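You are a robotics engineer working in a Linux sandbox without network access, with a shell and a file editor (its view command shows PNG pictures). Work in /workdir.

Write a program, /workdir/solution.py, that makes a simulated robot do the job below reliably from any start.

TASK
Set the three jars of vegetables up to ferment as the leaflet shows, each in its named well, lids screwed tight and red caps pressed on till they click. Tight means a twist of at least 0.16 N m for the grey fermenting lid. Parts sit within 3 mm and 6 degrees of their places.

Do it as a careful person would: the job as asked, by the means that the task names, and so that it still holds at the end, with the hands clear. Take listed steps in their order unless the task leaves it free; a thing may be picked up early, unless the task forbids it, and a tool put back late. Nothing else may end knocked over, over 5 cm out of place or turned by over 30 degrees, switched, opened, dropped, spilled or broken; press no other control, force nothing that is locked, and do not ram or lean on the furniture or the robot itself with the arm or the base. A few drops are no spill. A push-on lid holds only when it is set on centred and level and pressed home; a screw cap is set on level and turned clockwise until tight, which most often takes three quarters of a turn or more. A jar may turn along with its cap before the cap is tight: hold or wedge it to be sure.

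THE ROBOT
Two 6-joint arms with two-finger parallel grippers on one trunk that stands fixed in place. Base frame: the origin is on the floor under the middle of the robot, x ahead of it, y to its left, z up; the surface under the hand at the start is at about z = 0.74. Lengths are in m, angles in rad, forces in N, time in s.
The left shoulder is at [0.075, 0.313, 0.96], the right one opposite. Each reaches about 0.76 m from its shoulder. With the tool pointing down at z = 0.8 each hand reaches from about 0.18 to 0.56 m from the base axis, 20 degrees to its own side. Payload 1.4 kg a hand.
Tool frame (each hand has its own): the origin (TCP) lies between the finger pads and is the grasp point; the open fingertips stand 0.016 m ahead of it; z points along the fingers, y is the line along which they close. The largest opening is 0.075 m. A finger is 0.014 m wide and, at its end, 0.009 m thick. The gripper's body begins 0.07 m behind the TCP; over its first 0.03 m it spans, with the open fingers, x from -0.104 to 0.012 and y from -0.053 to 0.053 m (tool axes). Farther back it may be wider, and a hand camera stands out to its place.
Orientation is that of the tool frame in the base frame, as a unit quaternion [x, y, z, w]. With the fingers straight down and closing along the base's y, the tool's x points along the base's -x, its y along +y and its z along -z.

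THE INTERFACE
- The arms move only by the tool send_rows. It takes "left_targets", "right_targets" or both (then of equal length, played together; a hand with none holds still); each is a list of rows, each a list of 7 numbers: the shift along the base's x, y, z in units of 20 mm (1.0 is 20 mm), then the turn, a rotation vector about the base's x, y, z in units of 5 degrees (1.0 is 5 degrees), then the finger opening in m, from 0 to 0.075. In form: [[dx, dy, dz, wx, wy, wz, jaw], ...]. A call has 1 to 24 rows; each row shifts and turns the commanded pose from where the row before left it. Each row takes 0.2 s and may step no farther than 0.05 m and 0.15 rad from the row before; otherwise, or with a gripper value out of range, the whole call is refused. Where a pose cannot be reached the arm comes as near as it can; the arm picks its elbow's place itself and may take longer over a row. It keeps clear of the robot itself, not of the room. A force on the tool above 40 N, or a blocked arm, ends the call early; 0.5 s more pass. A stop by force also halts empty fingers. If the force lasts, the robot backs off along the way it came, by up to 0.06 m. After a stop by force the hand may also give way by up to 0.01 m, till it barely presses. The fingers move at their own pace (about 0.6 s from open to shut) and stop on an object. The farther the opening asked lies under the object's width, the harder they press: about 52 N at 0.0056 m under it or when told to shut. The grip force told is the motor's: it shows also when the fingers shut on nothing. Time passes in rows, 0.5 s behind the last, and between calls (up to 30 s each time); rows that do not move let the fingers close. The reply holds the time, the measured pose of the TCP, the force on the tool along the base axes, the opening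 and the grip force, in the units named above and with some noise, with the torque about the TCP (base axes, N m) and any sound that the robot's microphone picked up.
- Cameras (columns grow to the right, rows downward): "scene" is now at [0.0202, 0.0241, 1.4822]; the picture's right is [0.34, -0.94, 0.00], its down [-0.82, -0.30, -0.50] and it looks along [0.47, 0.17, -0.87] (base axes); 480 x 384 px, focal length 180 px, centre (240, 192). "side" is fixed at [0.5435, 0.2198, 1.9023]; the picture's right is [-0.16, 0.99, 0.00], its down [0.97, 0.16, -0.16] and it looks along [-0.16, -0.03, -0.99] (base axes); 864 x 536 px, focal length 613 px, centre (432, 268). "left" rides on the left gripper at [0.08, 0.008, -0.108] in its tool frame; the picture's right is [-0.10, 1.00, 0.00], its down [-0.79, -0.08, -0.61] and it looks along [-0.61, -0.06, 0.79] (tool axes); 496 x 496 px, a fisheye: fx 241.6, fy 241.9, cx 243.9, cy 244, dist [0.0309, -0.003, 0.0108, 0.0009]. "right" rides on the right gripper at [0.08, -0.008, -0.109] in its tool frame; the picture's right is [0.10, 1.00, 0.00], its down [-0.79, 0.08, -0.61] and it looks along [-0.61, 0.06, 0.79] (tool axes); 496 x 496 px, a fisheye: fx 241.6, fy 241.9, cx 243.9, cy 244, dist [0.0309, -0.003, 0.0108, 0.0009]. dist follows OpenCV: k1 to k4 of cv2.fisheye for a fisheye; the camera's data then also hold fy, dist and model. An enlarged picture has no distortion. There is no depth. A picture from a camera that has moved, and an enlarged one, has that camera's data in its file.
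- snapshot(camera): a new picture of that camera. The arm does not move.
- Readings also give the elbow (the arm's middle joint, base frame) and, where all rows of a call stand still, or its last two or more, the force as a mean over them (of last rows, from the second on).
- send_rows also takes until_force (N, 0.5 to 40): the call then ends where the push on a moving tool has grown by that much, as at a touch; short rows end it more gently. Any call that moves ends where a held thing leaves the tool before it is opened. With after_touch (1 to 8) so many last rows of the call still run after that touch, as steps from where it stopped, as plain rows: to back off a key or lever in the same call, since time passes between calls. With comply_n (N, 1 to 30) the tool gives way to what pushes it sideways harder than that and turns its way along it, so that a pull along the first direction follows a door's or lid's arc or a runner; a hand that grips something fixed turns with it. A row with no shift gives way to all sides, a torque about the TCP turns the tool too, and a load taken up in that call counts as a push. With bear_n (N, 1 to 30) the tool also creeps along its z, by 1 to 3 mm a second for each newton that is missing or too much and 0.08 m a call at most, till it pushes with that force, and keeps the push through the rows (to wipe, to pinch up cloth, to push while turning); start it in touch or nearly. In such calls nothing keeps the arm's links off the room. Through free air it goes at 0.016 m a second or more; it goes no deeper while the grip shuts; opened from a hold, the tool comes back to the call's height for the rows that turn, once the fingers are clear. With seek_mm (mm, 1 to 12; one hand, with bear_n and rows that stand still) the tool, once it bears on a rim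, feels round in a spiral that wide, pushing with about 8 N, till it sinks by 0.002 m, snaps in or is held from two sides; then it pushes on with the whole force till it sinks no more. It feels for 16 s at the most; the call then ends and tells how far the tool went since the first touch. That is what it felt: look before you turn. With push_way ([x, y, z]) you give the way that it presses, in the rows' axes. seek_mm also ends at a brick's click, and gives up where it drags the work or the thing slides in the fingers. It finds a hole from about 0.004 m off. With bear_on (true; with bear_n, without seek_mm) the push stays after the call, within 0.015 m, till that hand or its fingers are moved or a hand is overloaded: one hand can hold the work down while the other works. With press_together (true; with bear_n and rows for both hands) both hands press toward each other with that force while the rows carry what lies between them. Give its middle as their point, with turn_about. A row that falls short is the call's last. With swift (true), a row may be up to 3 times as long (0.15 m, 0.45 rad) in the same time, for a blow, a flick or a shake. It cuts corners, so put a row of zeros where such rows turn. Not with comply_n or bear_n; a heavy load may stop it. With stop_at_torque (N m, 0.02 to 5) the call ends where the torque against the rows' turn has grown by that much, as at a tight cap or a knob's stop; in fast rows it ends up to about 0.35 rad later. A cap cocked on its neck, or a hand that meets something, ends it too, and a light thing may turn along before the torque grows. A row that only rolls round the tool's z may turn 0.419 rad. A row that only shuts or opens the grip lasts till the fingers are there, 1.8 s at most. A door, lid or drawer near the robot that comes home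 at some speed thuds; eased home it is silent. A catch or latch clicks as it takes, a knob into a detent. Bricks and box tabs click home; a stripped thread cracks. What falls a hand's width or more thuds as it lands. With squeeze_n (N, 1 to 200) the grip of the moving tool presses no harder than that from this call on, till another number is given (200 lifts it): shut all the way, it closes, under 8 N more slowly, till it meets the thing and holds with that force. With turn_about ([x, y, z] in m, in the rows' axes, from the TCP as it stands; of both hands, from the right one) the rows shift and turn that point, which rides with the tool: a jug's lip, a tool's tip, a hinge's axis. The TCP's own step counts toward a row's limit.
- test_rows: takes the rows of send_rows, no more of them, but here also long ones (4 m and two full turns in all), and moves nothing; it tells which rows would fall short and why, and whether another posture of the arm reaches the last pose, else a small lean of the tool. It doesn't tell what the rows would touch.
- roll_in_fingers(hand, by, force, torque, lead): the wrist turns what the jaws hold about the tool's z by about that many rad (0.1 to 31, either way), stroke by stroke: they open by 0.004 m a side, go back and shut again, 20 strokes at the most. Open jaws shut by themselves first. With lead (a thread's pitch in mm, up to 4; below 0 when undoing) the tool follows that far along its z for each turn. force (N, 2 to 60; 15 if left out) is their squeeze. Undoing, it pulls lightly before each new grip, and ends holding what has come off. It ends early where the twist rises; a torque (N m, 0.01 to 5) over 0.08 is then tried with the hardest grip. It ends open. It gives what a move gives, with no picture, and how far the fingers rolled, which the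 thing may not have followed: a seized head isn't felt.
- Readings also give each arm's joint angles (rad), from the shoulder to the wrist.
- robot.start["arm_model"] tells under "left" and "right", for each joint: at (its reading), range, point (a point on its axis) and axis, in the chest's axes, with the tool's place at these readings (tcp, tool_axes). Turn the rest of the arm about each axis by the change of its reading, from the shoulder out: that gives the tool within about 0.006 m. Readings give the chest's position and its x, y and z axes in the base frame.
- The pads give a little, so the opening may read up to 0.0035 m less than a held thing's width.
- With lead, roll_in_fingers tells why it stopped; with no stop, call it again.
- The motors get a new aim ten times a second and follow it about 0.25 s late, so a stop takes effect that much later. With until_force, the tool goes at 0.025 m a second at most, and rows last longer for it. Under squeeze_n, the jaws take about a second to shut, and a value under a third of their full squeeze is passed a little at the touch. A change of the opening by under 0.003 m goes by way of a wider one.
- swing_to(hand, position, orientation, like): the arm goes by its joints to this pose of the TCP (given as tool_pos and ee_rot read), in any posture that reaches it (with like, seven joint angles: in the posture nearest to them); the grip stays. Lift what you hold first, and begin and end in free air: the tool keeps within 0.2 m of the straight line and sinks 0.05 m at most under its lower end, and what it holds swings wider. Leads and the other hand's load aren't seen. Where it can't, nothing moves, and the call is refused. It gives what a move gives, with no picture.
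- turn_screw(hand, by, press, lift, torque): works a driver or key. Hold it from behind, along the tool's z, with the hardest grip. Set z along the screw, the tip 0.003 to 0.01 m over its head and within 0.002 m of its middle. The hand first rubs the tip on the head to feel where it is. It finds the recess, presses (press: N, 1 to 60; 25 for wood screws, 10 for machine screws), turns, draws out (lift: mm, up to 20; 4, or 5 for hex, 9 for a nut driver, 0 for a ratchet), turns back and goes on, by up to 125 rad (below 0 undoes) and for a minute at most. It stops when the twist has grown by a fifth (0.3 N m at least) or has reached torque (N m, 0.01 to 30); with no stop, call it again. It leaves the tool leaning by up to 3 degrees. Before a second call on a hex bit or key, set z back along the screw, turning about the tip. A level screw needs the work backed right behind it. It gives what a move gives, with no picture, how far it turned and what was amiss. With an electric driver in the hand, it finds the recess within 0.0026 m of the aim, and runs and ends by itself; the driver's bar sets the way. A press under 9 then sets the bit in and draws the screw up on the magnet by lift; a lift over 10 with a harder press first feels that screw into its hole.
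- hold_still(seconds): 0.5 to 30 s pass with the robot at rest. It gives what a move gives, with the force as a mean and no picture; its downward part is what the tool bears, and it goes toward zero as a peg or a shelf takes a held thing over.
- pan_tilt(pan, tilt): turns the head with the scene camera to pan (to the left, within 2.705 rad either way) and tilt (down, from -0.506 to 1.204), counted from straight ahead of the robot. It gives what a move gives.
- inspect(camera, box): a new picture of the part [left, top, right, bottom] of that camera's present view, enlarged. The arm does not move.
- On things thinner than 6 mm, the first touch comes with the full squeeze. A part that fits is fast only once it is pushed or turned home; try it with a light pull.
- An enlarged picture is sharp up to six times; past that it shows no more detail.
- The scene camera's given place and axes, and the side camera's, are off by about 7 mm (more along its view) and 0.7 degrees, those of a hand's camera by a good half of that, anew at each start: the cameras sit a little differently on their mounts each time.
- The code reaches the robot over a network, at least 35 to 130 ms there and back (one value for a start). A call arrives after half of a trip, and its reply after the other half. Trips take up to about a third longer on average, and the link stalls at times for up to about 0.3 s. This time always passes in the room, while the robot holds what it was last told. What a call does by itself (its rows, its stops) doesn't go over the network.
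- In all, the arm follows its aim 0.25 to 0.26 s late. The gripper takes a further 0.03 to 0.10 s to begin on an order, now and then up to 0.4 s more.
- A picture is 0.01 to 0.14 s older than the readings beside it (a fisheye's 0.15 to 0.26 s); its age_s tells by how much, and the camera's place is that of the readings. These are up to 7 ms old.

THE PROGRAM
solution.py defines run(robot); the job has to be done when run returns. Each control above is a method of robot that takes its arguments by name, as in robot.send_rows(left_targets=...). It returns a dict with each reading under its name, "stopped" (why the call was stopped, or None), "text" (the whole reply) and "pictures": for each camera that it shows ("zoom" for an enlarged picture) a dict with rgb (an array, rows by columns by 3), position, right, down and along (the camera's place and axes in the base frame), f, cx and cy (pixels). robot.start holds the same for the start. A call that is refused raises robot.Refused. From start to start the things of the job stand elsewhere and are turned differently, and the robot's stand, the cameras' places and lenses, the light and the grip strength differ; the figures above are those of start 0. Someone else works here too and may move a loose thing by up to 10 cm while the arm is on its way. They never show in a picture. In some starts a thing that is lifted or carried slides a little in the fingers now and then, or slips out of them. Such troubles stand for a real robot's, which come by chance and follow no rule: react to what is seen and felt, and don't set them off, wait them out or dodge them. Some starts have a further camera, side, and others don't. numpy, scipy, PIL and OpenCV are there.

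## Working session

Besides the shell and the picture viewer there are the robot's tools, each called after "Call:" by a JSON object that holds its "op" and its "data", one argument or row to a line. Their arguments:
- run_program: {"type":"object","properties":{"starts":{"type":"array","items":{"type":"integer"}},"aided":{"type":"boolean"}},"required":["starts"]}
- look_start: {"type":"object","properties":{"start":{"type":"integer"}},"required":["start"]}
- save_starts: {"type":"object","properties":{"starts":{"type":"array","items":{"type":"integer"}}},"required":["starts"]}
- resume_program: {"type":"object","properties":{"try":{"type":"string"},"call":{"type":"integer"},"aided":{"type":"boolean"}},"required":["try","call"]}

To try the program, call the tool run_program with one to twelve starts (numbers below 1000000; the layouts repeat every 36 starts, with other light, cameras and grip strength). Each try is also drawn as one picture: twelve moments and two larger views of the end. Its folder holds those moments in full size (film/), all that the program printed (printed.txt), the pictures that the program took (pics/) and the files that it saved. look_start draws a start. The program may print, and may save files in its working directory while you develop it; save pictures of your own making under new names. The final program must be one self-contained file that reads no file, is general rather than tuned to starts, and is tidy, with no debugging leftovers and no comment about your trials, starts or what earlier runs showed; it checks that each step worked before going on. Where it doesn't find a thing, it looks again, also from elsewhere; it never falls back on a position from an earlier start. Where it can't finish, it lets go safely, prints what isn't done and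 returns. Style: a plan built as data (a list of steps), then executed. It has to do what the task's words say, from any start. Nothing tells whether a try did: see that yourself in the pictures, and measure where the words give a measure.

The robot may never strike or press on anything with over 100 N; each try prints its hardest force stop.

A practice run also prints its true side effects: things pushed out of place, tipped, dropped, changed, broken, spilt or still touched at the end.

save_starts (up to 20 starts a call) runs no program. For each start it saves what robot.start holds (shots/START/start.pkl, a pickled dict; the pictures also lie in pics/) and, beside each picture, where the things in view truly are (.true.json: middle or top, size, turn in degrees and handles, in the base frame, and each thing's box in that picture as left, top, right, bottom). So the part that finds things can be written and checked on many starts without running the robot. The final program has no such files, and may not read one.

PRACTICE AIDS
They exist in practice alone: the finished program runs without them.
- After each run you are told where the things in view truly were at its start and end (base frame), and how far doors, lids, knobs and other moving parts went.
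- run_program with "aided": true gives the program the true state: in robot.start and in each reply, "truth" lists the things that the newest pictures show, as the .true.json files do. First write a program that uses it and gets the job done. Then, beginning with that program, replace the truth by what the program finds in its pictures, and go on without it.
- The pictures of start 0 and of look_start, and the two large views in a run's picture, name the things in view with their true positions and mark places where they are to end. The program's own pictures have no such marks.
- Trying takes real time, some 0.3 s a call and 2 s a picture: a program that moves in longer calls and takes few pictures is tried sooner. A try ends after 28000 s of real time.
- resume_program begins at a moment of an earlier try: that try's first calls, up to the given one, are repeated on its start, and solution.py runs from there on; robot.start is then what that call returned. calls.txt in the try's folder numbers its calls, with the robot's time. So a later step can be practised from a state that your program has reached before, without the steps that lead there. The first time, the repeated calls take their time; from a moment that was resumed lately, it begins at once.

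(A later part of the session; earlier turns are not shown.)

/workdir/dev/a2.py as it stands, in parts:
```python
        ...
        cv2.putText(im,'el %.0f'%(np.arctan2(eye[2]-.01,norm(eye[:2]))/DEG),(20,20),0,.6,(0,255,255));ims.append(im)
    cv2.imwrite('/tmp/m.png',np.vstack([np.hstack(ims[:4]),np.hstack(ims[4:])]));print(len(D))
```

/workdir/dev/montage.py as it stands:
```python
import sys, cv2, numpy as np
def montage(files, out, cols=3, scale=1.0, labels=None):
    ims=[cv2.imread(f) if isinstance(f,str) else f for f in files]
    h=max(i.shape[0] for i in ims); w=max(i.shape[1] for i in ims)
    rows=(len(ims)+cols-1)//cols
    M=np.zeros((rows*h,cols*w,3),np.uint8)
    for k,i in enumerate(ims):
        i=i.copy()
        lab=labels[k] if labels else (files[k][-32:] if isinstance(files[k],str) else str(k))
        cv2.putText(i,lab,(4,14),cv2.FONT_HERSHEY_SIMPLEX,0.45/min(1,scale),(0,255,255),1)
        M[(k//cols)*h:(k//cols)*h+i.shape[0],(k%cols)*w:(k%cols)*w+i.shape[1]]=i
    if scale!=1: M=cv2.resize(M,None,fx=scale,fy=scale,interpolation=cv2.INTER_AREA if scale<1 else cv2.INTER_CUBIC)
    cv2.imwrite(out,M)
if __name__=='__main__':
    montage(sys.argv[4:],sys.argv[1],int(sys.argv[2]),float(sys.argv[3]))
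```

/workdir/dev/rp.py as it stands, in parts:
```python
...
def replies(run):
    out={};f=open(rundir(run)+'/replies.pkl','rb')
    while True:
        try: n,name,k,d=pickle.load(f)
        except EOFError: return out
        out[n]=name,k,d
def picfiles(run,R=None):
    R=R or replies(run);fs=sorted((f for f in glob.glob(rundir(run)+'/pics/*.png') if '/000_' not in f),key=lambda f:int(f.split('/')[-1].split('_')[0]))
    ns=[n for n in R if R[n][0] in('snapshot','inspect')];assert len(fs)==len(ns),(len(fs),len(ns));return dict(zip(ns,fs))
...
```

```bash
cd /workdir/dev; cat src/70_job.py
```

```text
# ---------------------------------------------------------------------------- the job

@dataclass
class Step:
    """One entry of the plan: a method of the Worker, and for "fit" the part and its jar."""
    action: str
    kind: str = ""
    vegetable: str = ""
    tries: int = 0
    done: bool = False

    def __str__(self):
        return f"{self.kind} for the {self.vegetable}" if self.kind else self.action.replace("_", " ")


def make_plan():
    """The leaflet's steps in its order, each for the three jars."""
    def fit(*kinds):
        return [Step("fit", kind, vegetable) for kind in kinds for vegetable in VEGETABLES]

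    return [Step("look_round"), Step("make_room"), *fit("jar", "weight", "lid"),
            Step("make_room"), *fit("airlock", "float", "cap"), Step("look_round")]


def fills_grip(arm):
    return abs(arm.opening - arm.part.width + 0.001) < 0.004


def is_tight(twists):
    return any(sum(twist > share * TIGHT_TWIST for twist in twists) >= count for share, count in ((1.6, 1), (1.0, 2), (0.87, 4)))


def seat_on(thing, base):
    """Where a thing's foot is in the frame of its base."""
    return (inverse(base.frame) @ thing.frame)[:3, 3]


def is_inside(thing, base):
    """Whether a part has passed the mouth of its base."""
    foot = seat_on(thing, base)
    return norm(foot[:2]) < 0.006 and foot[2] < PARTS[thing.kind].mouth - 0.0045


def in_grip(arm, height):
    """A point of the held part's axis, in the tool's frame."""
    return carry(inverse(arm.frame) @ arm.held.frame, height * UP)


def tilt_of(arm):
    """How the hand leans when the part that it holds is upright."""
    axis = (inverse(arm.frame) @ arm.held.frame)[:3, 2]
    return np.array([np.arctan2(-axis[0], -axis[2])])


def release_height(arm):
    """How low the held part's foot is to go on its base; round a float, the fingertips must stay over the rim."""
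    if arm.held.kind != "float":
        return arm.part.release
    tips = carry(inverse(arm.held.frame) @ arm.frame, np.array([[0.007, 0, 0.016], [-0.007, 0, 0.016]]))
    return np.clip(arm.part.mouth + 0.004 - tips[:, 2].min(), arm.part.release, arm.part.mouth - 0.008)


def holding_for(arm, base, grasp):
    """A function that gives the tool pose which has the held part's foot so high on base()."""
    def tool(height):
        seat = inverse(arm.frame) @ arm.held.frame
        mismatch = (grasp @ seat)[:2, :2]
        twirl = np.arctan2(mismatch[1, 0] - mismatch[0, 1], np.trace(mismatch))
        return base() @ pose(height * UP) @ spin(twirl) @ inverse(seat)
    return tool


class Worker:
    """Carries out the steps of the plan, checking each by sight and by feel."""

    MOST_TRIES = 8

    def __init__(self, robot):
        self.robot, belief = robot, Belief()
        self.arms = {side: Arm(robot, belief, side) for side in ARM_FOOT}
        self.sight = Sight(robot, belief, self.arms)
        self.planner = Planner(self.sight)
        self.trouble, self.last_aim, self.last_base = None, None, None
        self.fumbles, self.excused, self.combed_for = 0, set(), set()

    # ---- getting about

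    @staticmethod
    def park_joints(arm):
        way = np.sign(ARM_FOOT[arm.side][1])
        return solve_joints(arm.side, pose([0.1, 0.62 * way, 1.02], pointing(1.45 * way, 0.25)))

    def park(self, arm):
        if not arm.parked:
            goal = self.park_joints(arm)
            arm.travel([goal] if self.sight.table is None else self.planner.route(arm, goal, np.inf))
            arm.parked = True

    def go_over(self, arm, aim, thing=None):
        """Takes a hand to the pose aim(), pausing higher up for a look while its place is vague."""
        for other in self.arms.values():
            if other is not arm:
                self.park(other)
        self.last_aim = arm.side, aim()
        for height in (0.1, 0.05):
            if thing and arm.doubt(arm.joints_for(aim()), thing) > 0.006:
                inward = unit((ARM_FOOT[arm.side] - aim()[:3, 3]) * [1, 1, 0])
                stops = arm.joints_for(pose(height * UP + np.arange(0, 0.2, 0.02)[:, None] * inward) @ aim())
                stops = stops[joint_room(stops) > 0.05]
                if len(stops):
                    gaps = self.planner.gaps(arm, stops, WIDE_OPEN, self.planner.obstacles())
                    arm.travel(self.planner.route(arm, stops[gaps.clip(None, 0.015).argmax()]))
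                    self.sight.glance(arm.side)
        arm.travel(self.planner.route(arm, arm.joints_for(aim())))

    # ---- looking

    def lost(self):
        return {thing for thing in self.sight.things if thing.kind in PARTS and not thing.known}

    def look_round(self, step=None):
        """Looks the table over with the head's camera and, for what that does not show, with the hands'."""
        for arm in self.arms.values():
            self.park(arm)
        if self.sight.table is None or not self.sight.one("well").known:
            self.robot.pan_tilt(pan=0.25 + 0.1 * np.sin(2.0 * step.tries - 2.0) if step else 0.25, tilt=0.9)
            self.robot.hold_still(seconds=0.5)
        self.sight.survey()
        if self.lost() - self.combed_for:
            self.combed_for = self.lost()
            last_seen = max((thing.last_seen for thing in self.lost()), key=norm)
            for corners in sorted(self.sight.cells(2, 5), key=lambda corners: norm(corners.mean(0) - last_seen)):
                arm, tool = self.planner.viewpoint(corners.mean(0))
                if arm and self.lost():
                    arm.jaw = WIDE_OPEN
                    self.go_over(arm, lambda: tool)
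                    self.sight.comb(arm.side, corners)
            self.combed_for = self.lost()

    def check_loose(self, arm, thing):
        """Makes sure from where the hand hovers that a thing and its neighbours are there, and measures it closely."""
        before = thing.middle
        look, verdicts = self.sight.glance(arm.side)
        said = self.sight.peer(arm.side, [thing])[thing], verdicts.get(thing)
        if said[0] is False or said == (None, False):
            self.sight.lose(thing)
            self.sight.search([look], [thing.kind], before)
            if not thing.known:
                self.sight.mirages.append((thing.kind, before))
            raise (Moved if thing.known else Trouble)(f"the {thing.kind} is not where it was")
        gone = {other for other, there in verdicts.items() if there is False and other.is_loose()} - self.excused - {thing}
        if gone:
            self.excused |= gone
            raise Trouble(f"one {gone.pop().kind} is not where it was")
        if norm(thing.middle - before) > 0.012:
            raise Moved(f"the {thing.kind} has shifted")

    def check_base(self, arm, base):
        """Makes sure that what the held part goes onto is there, and measures both closely."""
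        verdicts = self.sight.glance(arm.side)[1]
        closely = self.sight.peer(arm.side, [base, arm.held])
        if closely[base] is False and not verdicts.get(self.sight.one("stand") if base.kind == "well" else base):
            if base.kind == "airlock":
                self.sight.lose(base)
            raise Trouble(f"the {base.kind} is not where it was")
        if closely[arm.held] is False and not verdicts.get(arm.held):
            raise Trouble(f"the {arm.held.kind} has turned in the fingers")

    def check_seat(self, arm, thing, base, strict):
        """Looks whether a part that was let go sits in its place."""
        part = PARTS[thing.kind]
        seen = self.sight.peer(arm.side, [thing], [base])[thing]
        for height in (part.seat, part.mouth - 0.012, part.mouth):
            if not seen:
                thing.put(base, pose(height * UP), spreads(2, 3, 3), spreads(2, 3, 4))
                seen = self.sight.glance(arm.side)[1].get(thing)
        if not seen:
            self.leave_on(thing, base, part.seat)
        if seen is False and thing.kind in ("airlock", "float", "cap"):
            self.sight.lose(thing)
            raise Trouble(f"the {thing.kind} is not on the {base.kind}")
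        seat = inverse(base.frame) @ thing.frame
        aside, over = norm(carry(seat, thing.shape.height / 2 * UP)[:2]), seat[2, 3] - part.seat
        amiss = over > 0.008 or strict and (over > 0.0025 or lean(seat) > 4.5 * DEG or aside > 0.0024 and not part.press)
        thing.home = not amiss or thing.kind == "float" and seat[2, 3] < part.release
        if amiss:
            raise Moved(f"the {thing.kind} sits {aside / MM:.1f} mm aside, {over / MM:.1f} mm high and leans {lean(seat) / DEG:.0f} degrees")

    # ---- taking and leaving

    def pick(self, move):
        arm, thing, part = move.arm, move.thing, move.part
        opening = part.opening if thing.is_loose() else min(part.width + part.wider + 0.004, WIDE_OPEN)

        def grasp(height=0.0):
            return raised(thing.frame @ move.grasp, height)

        arm.jaw = opening if arm.side in self.sight.aimed else WIDE_OPEN
        self.go_over(arm, lambda: grasp(part.hover), thing)
        if arm.side not in self.sight.aimed:
            self.sight.aim_camera(arm)
        if arm.jaw != opening:
            arm.grip(opening)
        if thing.is_loose():
            self.check_loose(arm, thing)
        else:
            self.sight.glance(arm.side)
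        arm.settle(grasp(part.hover), GRASP_POINT, 3 * MM)
        arm.glide(grasp(0.002))
        if self.sight.peer(arm.side, [thing])[thing] is False and thing.is_loose():
            self.sight.lose(thing)
            raise Trouble(f"the {thing.kind} is not between the fingers")
        arm.settle(grasp(), GRASP_POINT, 1.3 * MM)
        self.take_up(arm, thing, part)
        self.fumbles = 0

    @staticmethod
    def take_up(arm, thing, part):
        """Shuts the fingers on a thing, which squares it up between the pads."""
        arm.part = part
        arm.grip(0.0)
        if not fills_grip(arm):
            raise Hindered(f"the fingers shut to {arm.opening:.4f} m on the {thing.kind}")
        seat = inverse(arm.frame) @ thing.frame
        axis = seat[:3, 2]
        square = turn(np.cross(axis, unit(axis * [1, 0, 1]))) @ seat[:3, :3]
        point = carry(seat, part.grasp * UP) * [1, 0, 1]
        thing.put(arm, pose(point, square) @ pose(-part.grasp * UP),
                  np.array([1.0 * MM, 0.4 * MM, 1.0 * MM, 0.6 * DEG, 0.6 * DEG, 0.6 * DEG]),
                  np.array([5 * MM, 0.3 * MM, 5 * MM, 0.5 * DEG, 8 * DEG, 0.5 * DEG]), point)
        arm.held = thing

    @staticmethod
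    def let_go(arm, wider):
        arm.held = None
        arm.grip(min(arm.part.width + wider, WIDE_OPEN))

    def leave_on(self, thing, base, height):
        """Takes a part to rest on its base, which may have shifted under it."""
        if base.kind == "jar":
            self.sight.belief.loosen(base.part, spreads(1.2 if thing.kind == "lid" else 0.4, 0, 0))
        thing.put(base, pose(height * UP), spreads(*PARTS[thing.kind].play), spreads(2, 4, 3))

    def set_on_table(self, arm, spot):
        thing = arm.held
        grasp = self.planner.grasps(arm, thing, pose(spot), arm.part, tilt_of(arm))[1][0]
        tool = holding_for(arm, lambda: pose(spot), grasp)
        arm.rise(0.025)
        self.go_over(arm, lambda: tool(0.02))
        self.sight.glance(arm.side)
        self.sight.peer(arm.side, [thing])
        arm.glide(tool(0.004))
        arm.settle(tool(0.004), in_grip(arm, 0), 3 * MM)
        for _ in range(3):
            if thing.frame[2, 3] > TABLE_Z + 0.0005 and arm.felt()[0][2] < 6:
                arm.shift(-(thing.frame[2, 3] - TABLE_Z + 0.001) * UP, in_grip(arm, 0), free=False)
        self.sight.lay(thing, pose([*thing.frame[:2, 3], TABLE_Z]), 2)
        self.let_go(arm, 0.02)
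        arm.rise(arm.part.hover)
        if self.sight.peer(arm.side, [thing])[thing] is False:
            self.sight.lose(thing)
            raise Trouble(f"the {thing.kind} does not stand where it was set")

    def put_down(self, arm):
        """Sets what a hand holds on the handiest free spot."""
        thing, tilt = arm.held, tilt_of(arm)
        spots = self.planner.free_spots(thing, arm, arm, self.planner.obstacles(), tilt[0])
        self.set_on_table(arm, min(spots, key=lambda spot: self.planner.grasps(arm, thing, pose(spot), arm.part, tilt)[0][0]))

    def make_room(self, step):
        """Moves the parts that the hands could not get at once the jars and what goes on them stand in the way."""
        for thing in self.sight.things:
            move = thing.is_loose() and self.planner.way_out(thing)
            if move:
                self.pick(move)
                self.set_on_table(move.arm, move.spot)

    # ---- fitting

    def lower_in(self, arm, base, tool):
        """Lines the held part up over the mouth of its base and lowers it in, a little aside if it keeps catching."""
        thing, part, release = arm.held, arm.part, release_height(arm)
        over, inside = part.mouth + 0.004, max(part.mouth - 0.007, release)
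        for aside in np.array([(0, 0, 0), (0, 0, 0), (2, 0, 0), (-2, 0, 0), (0, 2, 0), (0, -2, 0)]) * MM:
            aside = pose(carry(spin(tilt_and_heading(arm.frame)[1]), aside))
            arm.glide(aside @ tool(over))
            for _ in range(3):
                before = tool(over)
                self.sight.peer(arm.side, [base, thing])
                arm.settle(aside @ tool(over), in_grip(arm, 0), 1.1 * MM)
                if norm(carry(tool(over) - before, in_grip(arm, 0))) < 1.5 * MM:
                    break
            for _ in range(2):
                arm.shift(carry(aside @ tool(inside) - arm.frame, in_grip(arm, 0)), in_grip(arm, 0), free=False)
                if seat_on(thing, base)[2] < inside + 0.002:
                    return arm.glide(aside @ tool(release), 0.006, free=False)
                if arm.felt()[0][2] > 6:
                    break
            self.sight.belief.loosen(base.part, spreads(0.6 * (base.kind == "jar"), 0, 0))
        raise Trouble(f"the {thing.kind} does not go onto the {base.kind}")

    def turning(self, arm, angle, level):
        """Joints that turn the held lid clockwise along its thread, by this angle or as far as they stay steady."""
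        angles = np.arange(0, angle, TURN_STEP * np.sign(angle))
        axis = pose(arm.held.frame[:3, 3])
        path = arm.joints_for(raised(axis @ spin(-angles) @ inverse(axis) @ arm.frame, -THREAD_PITCH * angles / (2 * np.pi)))
        ease = self.planner.ease(arm, path, arm.held)
        return path[:1 + (ease[1:] > np.clip(ease[0], -0.35, level) - 0.04).cumprod().sum()]

    def screw_down(self, arm, jar):
        """Turns the lid stroke by stroke until it is tight, pressing the jar into its well so that it stays."""
        turned, twists = 0.0, []
        for _ in range(20):
            grasp, level = self.planner.stroke(arm, arm.held)
            arm.rest()
            path, row = self.turning(arm, 3.6, level), 0
            while row + 1 < len(path) and not is_tight(twists):
                late = turned + row * TURN_STEP > 5 or max(twists, default=0) > TIGHT_TWIST / 2
                start, row = row, min(row + (5 if late else 10), len(path) - 1)
                arm.drive(path[start:row + 1], False, WEDGING_PRESS if late else 14.0)
                force, torque = arm.felt()
                if norm(force[:2]) > 13:
                    break
                twists.append(torque[2])
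            arm.bear(0.0, path[row])
            turned += row * TURN_STEP
            if is_tight(twists):
                return
            if turned > 6 * np.pi:
                break
            self.regrip(arm, jar, grasp)
        raise Trouble("the lid does not get tight")

    def regrip(self, arm, jar, grasp):
        """Lets the lid go, turns the open hand back round it and takes it again."""
        lid, part = arm.held, arm.part
        axis = pose(lid.frame[:3, 3])
        self.leave_on(lid, jar, seat_on(lid, jar)[2])
        self.let_go(arm, WIDE_OPEN)
        away = spin(-np.arctan2(*(axis[:3, 3] - ARM_FOOT[arm.side])[1::-1]))
        tilts, headings = np.linspace(tilt_and_heading(away @ arm.frame), tilt_and_heading(away @ grasp), 12).T
        arm.travel(arm.joints_for(axis @ inverse(away) @ part.held_at(headings, tilts)))
        self.sight.peer(arm.side, [lid])
        arm.settle(pose(lid.frame[:3, 3]) @ grasp, GRASP_POINT, 1.3 * MM)
        self.take_up(arm, lid, part)

    def drive_home(self, arm, base, tool):
        """Seats a part that has passed the mouth of its base: by screwing, by pressing or by centring it to drop."""
        thing, part, touching = arm.held, arm.part, arm.joints
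        if thing.kind == "lid":
            arm.bear(part.press, touching)
            return self.screw_down(arm, base)
        if thing.kind == "cap":
            for force in (8.0, 14.0, 20.0, 26.0, 32.0):
                if not arm.clicked:
                    arm.bear(force, touching)
        elif part.press:
            for force in (part.press / 2, part.press):
                arm.bear(force, touching)
        if part.press:
            arm.rest()
        release = release_height(arm)
        self.sight.peer(arm.side, [base, thing])
        if not part.press:
            for _ in range(2):
                arm.settle(tool(release), in_grip(arm, thing.shape.height / 2), 0.8 * MM)
        if seat_on(thing, base)[2] > release + 0.004:
            raise Trouble(f"the {thing.kind} does not go home")

    def base_of(self, kind, vegetable):
        onto = PARTS[kind].onto
        return self.sight.one("well", vegetable) if onto == "well" else self.sitting(onto, vegetable)

    def sitting(self, kind, vegetable):
        """The part of this kind that sits on a vegetable's stack, if there is one."""
        base = self.base_of(kind, vegetable)
        return next((thing for thing in self.sight.all(kind) if base and thing.parent is base), None)

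    def fetch(self, step, base):
        """Takes the step's part in hand, by way of the table where no arm can do it all; gives that arm."""
        for _ in range(4):
            sitting = self.sitting(step.kind, step.vegetable)
            things = [sitting] if sitting else [thing for thing in self.sight.all(step.kind)
                                                if thing.is_loose() and thing.colour in (step.kind, step.vegetable)]
            if not things:
                if step.tries % 3 == 2:
                    self.combed_for, self.sight.mirages = set(), []
                raise Trouble(f"no {step.kind} is to be seen")
            move = self.planner.best_move(things, base)
            if not np.isfinite(move.cost):
                break
            self.pick(move)
            if move.spot is None:
                return move.arm
            self.set_on_table(move.arm, move.spot)
        raise Trouble(f"no {step.kind} is within reach")

    def fit(self, step):
        """Puts one part in its place."""
        base = self.last_base = self.base_of(step.kind, step.vegetable)
        arm = self.busy_arm()
        if arm and (arm.part != PARTS[step.kind] or arm.held.colour not in (step.kind, step.vegetable) or self.fumbles > 1):
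            self.put_down(arm)
        arm = self.busy_arm() or self.fetch(step, base)
        thing, part, arm.clicked = arm.held, arm.part, False
        if is_inside(thing, base):
            tool = holding_for(arm, lambda: base.frame, inverse(base.frame) @ arm.frame)
            if thing.kind == "lid":
                arm.drive(self.turning(arm, -0.9, 0.0), False, 14.0)
        else:
            arm.rise(0.025)
            cost, grasps = self.planner.fittings(arm, thing, base, tilt_of(arm))
            if not np.isfinite(cost[0]):
                raise Trouble(f"the {thing.kind} cannot be fitted as it is held")
            tool = holding_for(arm, lambda: base.frame, grasps[0])
            self.go_over(arm, lambda: tool(part.mouth + 0.025), base)
            self.check_base(arm, base)
            self.lower_in(arm, base, tool)
        self.drive_home(arm, base, tool)
        self.leave_on(thing, base, part.seat)
        thing.home = thing.kind == "float"
        self.let_go(arm, part.wider)
        arm.rise(part.hover + 0.01)
        self.check_seat(arm, thing, base, strict=step.tries < self.MOST_TRIES / 2)
        if thing.kind == "cap" and not arm.clicked and step.tries < 3:
            thing.home = False
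            raise Moved("the cap did not click")

    # ---- going through the plan

    def busy_arm(self):
        return next((arm for arm in self.arms.values() if arm.held), None)

    def free_hand(self, arm):
        """Finds out what a hand still holds, leaves a part that is in its place there, and draws the hand up."""
        thing, base = arm.held, self.last_base
        if thing:
            arm.grip(0.0)
            if not fills_grip(arm):
                self.sight.lose(thing)
                self.last_aim = arm.held = None
            elif base and base.is_known() and base.kind == arm.part.onto and arm.part.press and is_inside(thing, base):
                self.leave_on(thing, base, seat_on(thing, base)[2])
                arm.held = None
        if not arm.held and not arm.jaw and arm.opening > 0.003:
            arm.grip(min(arm.opening + arm.part.wider, WIDE_OPEN))
        arm.rise(0.045)

    def recover(self):
        """After trouble: takes the hands out of the work and, if they are empty, looks everything over."""
        trouble, self.trouble = self.trouble, None
        for arm in self.arms.values():
            if not arm.parked:
                self.free_hand(arm)
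        if isinstance(trouble, Hindered) and self.last_aim:
            self.planner.grudges.append(self.last_aim)
        self.fumbles += 1
        if not self.busy_arm() and self.sight.one("well").known:
            self.look_round()

    def is_done(self, step):
        if not step.kind:
            return step.done
        thing = self.sitting(step.kind, step.vegetable)
        return bool(thing and thing.home)

    def next_step(self, plan):
        """The first step that is still to do and can be done: all that comes before it on its jar is done."""
        given_up = set()
        for step in plan:
            if not self.is_done(step) and step.vegetable not in given_up:
                if step.tries < self.MOST_TRIES:
                    return step
                if not self.sight.one("well").known:
                    break
                given_up |= {step.vegetable} - {""}
        return None

    def attempt(self, step):
        step.tries += 1
        try:
            if self.trouble:
                self.recover()
                step.tries -= 1
                return
            getattr(self, step.action)(step)
            step.done, self.planner.grudges = True, []
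        except (Trouble, self.robot.Refused, ArithmeticError, LookupError, ValueError, cv2.error) as trouble:
            print(f"{step}: {trouble}")
            self.trouble = None if isinstance(trouble, Moved) else trouble

    def finish(self):
        """Sets down what is still held and takes the hands clear."""
        for arm in self.arms.values():
            for _ in range(3):
                try:
                    if self.trouble and not arm.parked:
                        self.free_hand(arm)
                    if arm.held:
                        self.put_down(arm)
                    self.park(arm)
                    break
                except (Trouble, self.robot.Refused, ValueError) as trouble:
                    print(f"clearing the {arm.side} hand: {trouble}")
                    self.trouble = trouble


def run(robot):
    plan, worker = make_plan(), Worker(robot)
    while step := worker.next_step(plan):
        worker.attempt(step)
    worker.finish()
    undone = [str(step) for step in plan if step.kind and not worker.is_done(step)]
    print("Not done: " + ", ".join(undone) if undone else "All three jars are set up.")
```

```bash
cd /workdir/dev; grep -n -E "STEP|SURVEY|FOUND|LOSE" ../runs/023_start5/log.txt | sed -n '20,80p' | cut -c1-160; ls ../runs/023_start5/pics | sed -n '1,20p' | tr '\n' ' '
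```

```text
29:  FOUND airlock [401.7 -272.1 774.0] lean 0 share 0.87 [-5.3 -0.1 -0.0]
30:  FOUND airlock [306.6 -171.0 774.0] lean 0 share 0.78 [-4.4 -0.0 -0.0]
31:  SURVEY missing ['airlock']
58:STEP make room  try 0 call 60 cpu 27 wall 187
59:STEP jar for the kraut  try 0 call 60 cpu 32 wall 193
85:STEP jar for the beet  try 0 call 84 cpu 37 wall 268
112:STEP jar for the carrot  try 0 call 111 cpu 41 wall 381
140:STEP weight for the kraut  try 0 call 139 cpu 46 wall 464
165:STEP weight for the beet  try 0 call 163 cpu 51 wall 532
189:STEP weight for the carrot  try 0 call 186 cpu 57 wall 593
212:STEP lid for the kraut  try 0 call 208 cpu 62 wall 642
258:STEP lid for the beet  try 0 call 254 cpu 68 wall 775
310:STEP lid for the carrot  try 0 call 306 cpu 75 wall 928
361:STEP make room  try 0 call 357 cpu 81 wall 1112
362:STEP airlock for the kraut  try 0 call 357 cpu 84 wall 1115
388:STEP airlock for the beet  try 0 call 382 cpu 89 wall 1187
434:STEP airlock for the carrot  try 0 call 428 cpu 99 wall 1325
437:STEP airlock for the carrot (recover) try 1 call 428 cpu 99 wall 1325
447:  SURVEY missing ['airlock']
448:STEP airlock for the carrot  try 1 call 438 cpu 104 wall 1345
451:STEP airlock for the carrot (recover) try 2 call 438 cpu 104 wall 1345
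459:  SURVEY missing ['airlock']
487:STEP airlock for the carrot  try 2 call 495 cpu 124 wall 1514
490:STEP airlock for the carrot (recover) try 3 call 495 cpu 124 wall 1514
500:  SURVEY missing ['airlock']
501:STEP airlock for the carrot  try 3 call 505 cpu 129 wall 1532
504:STEP airlock for the carrot (recover) try 4 call 505 cpu 129 wall 1532
512:  SURVEY missing ['airlock']
513:STEP airlock for the carrot  try 4 call 513 cpu 134 wall 1547
516:STEP airlock for the carrot (recover) try 5 call 513 cpu 134 wall 1547
524:  SURVEY missing ['airlock']
552:STEP airlock for the carrot  try 5 call 570 cpu 155 wall 1704
555:STEP airlock for the carrot (recover) try 6 call 570 cpu 155 wall 1704
565:  SURVEY missing ['airlock']
566:STEP airlock for the carrot  try 6 call 580 cpu 161 wall 1724
569:STEP airlock for the carrot (recover) try 7 call 580 cpu 161 wall 1724
577:  SURVEY missing ['airlock']
578:STEP airlock for the carrot  try 7 call 588 cpu 166 wall 1739
581:STEP float for the kraut (recover) try 0 call 588 cpu 166 wall 1739
589:  SURVEY missing ['airlock']
617:STEP float for the kraut  try 0 call 645 cpu 186 wall 1872
644:STEP float for the beet  try 0 call 672 cpu 191 wall 1917
666:STEP cap for the kraut  try 0 call 694 cpu 197 wall 1972
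690:STEP cap for the beet  try 0 call 716 cpu 203 wall 2044
736:STEP look round  try 0 call 761 cpu 215 wall 2174
745:  SURVEY missing ['airlock']
000_left.json 000_left.png 000_right.json 000_right.png 000_scene.json 000_scene.png 000_side.json 000_side.png 006_scene.json 006_scene.png 007_zoom.json 007_zoom.png 008_zoom.json 008_zoom.png 009_zoom.json 009_zoom.png 010_zoom.json 010_zoom.png 011_zoom.json 011_zoom.png 
```

```bash
cd /workdir/dev; sed -n 31,57p ../runs/023_start5/log.txt | cut -c1-250; cat > /tmp/t.py <<'E'
import sys;sys.path.insert(0,'/workdir/dev')
from rp import *
run='023_start5'
R=replies(run);F=picfiles(run,R)
fs=[F[n] for n in sorted(F) if 7<=n<=60]
print([(n,R[n][0],R[n][2].get('camera') if 0 else R[n][1].get('camera')) for n in sorted(F) if 7<=n<=60])
import subprocess
subprocess.run(['python','/workdir/dev/montage.py','/tmp/m.png','4','0.8']+[F[n] for n in sorted(F) if 14<=n<=60 and R[n][0]=='inspect'])
E
python /tmp/t.py
```

```text
  SURVEY missing ['airlock']
  drv 14 l n25 at[286.0 30.1 933.9] miss[0.4 0.4 0.7] F[-0.2 1.2 0.0] Tz -0.04 w 75.1  
  look 16 sta:0.87 cap:0.93 flo:0.99 lid:0.93 lid:0.93 flo:0.80 wel:1.00 wel:1.00 air:0.78 
  drv 18 l n15 at[274.6 238.0 934.2] miss[1.4 -0.3 1.0] F[0.7 -1.0 0.6] Tz 0.01 w 75.1  
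  look 19 sta:0.92[2.1 4.4 -3.1] wei:0.83 wei:0.83 cap:0.97 lid:0.84 lid:0.92 lid:0.88 flo:0.94 wel:0.99 wel:1.00 wel:0.99 jar:0.88 
  drv 22 l n27 at[104.6 617.2 1018.5] miss[1.4 -1.6 -1.3] F[0.1 -2.1 -1.5] Tz -0.01 w 75.1  
  drv 24 r n27 at[262.7 -251.8 932.3] miss[-1.5 3.3 -0.9] F[-0.8 -0.5 -0.8] Tz -0.01 w 75.0  
  look 26 cap:0.97[3.3 0.5 -4.3] flo:0.99 flo:0.79 flo:0.70 cap:0.99 air:0.78 air:0.79 
  drv 29 r n27 at[100.4 -618.6 1019.2] miss[-1.0 -0.6 -2.9] F[-0.3 2.4 -1.4] Tz 0.02 w 75.0  
  drv 30 l n19 at[278.7 437.2 934.2] miss[-0.8 -0.1 1.1] F[1.7 0.1 -0.8] Tz 0.02 w 75.1  
  look 31 sta:0.95[0.8 -1.7 -2.9] wei:0.85 wei:0.88 lid:0.95 wei:0.64 lid:0.88 jar:0.66 wel:0.99 jar:0.91 wel:1.00 
  drv 33 l n19 at[102.5 622.2 1018.8] miss[1.3 0.3 0.3] F[0.4 -2.7 -2.8] Tz 0.00 w 75.1  
  drv 35 r n29 at[518.7 -53.0 922.4] miss[-0.5 1.7 1.2] F[-4.2 -3.4 -1.1] Tz 0.03 w 75.0  
  look 36 sta:0.94 lid:0.91[0.1 2.6 -2.3] cap:0.92 lid:0.81 wel:0.95 wel:1.00 
  drv 39 r n29 at[92.4 -619.8 1020.6] miss[-0.2 1.4 0.2] F[0.8 -1.9 1.0] Tz -0.03 w 75.0  
  drv 41 l n27 at[547.4 234.2 933.2] miss[-0.5 1.2 0.1] F[-1.4 0.4 -0.4] Tz 0.01 w 75.1  
  look 42 sta:0.97 lid:0.88 lid:0.88 cap:0.80 
  drv 45 l n27 at[102.4 623.8 1018.2] miss[-0.1 1.9 0.1] F[1.3 2.2 0.0] Tz -0.02 w 75.1  
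  drv 47 r n26 at[539.4 -256.7 934.1] miss[1.3 -2.9 0.9] F[-5.0 -1.2 -1.8] Tz 0.02 w 75.0  
  look 48 flo:0.95 cap:0.94 lid:0.75 
  drv 51 r n26 at[94.4 -618.1 1020.7] miss[0.8 3.1 -1.0] F[-0.2 -2.1 1.0] Tz 0.00 w 75.0  
  drv 52 l n20 at[517.2 437.4 921.2] miss[-1.2 -2.9 -0.1] F[-3.9 -1.2 -0.7] Tz 0.00 w 75.1  
  look 53 jar:0.76 jar:0.86 
  drv 55 l n10 at[295.1 656.5 931.0] miss[-1.6 3.3 -2.0] F[1.3 3.5 0.6] Tz -0.00 w 75.1  
  look 56 wei:0.77 jar:0.75 jar:0.86 jar:0.83 
  drv 58 l n12 at[510.5 619.1 903.4] miss[-1.6 -1.6 -0.5] F[-2.9 -0.9 0.3] Tz -0.05 w 75.1  
  look 59 jar:0.87 
[(7, 'inspect', 'scene'), (8, 'inspect', 'scene'), (9, 'inspect', 'scene'), (10, 'inspect', 'scene'), (11, 'inspect', 'scene'), (12, 'inspect', 'scene'), (15, 'inspect', 'left'), (16, 'snapshot', 'left'), (17, 'inspect', 'left'), (19, 'snapshot', 'left'), (20, 'inspect', 'left'), (25, 'inspect', 'right'), (26, 'snapshot', 'right'), (27, 'inspect', 'right'), (31, 'snapshot', 'left'), (32, 'inspect', 'left'), (36, 'snapshot', 'right'), (37, 'inspect', 'right'), (42, 'snapshot', 'left'), (43, 'inspect', 'left'), (48, 'snapshot', 'right'), (49, 'inspect', 'right'), (53, 'snapshot', 'left'), (54, 'inspect', 'left'), (56, 'snapshot', 'left'), (57, 'inspect', 'left'), (59, 'snapshot', 'left'), (60, 'inspect', 'left')]
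```

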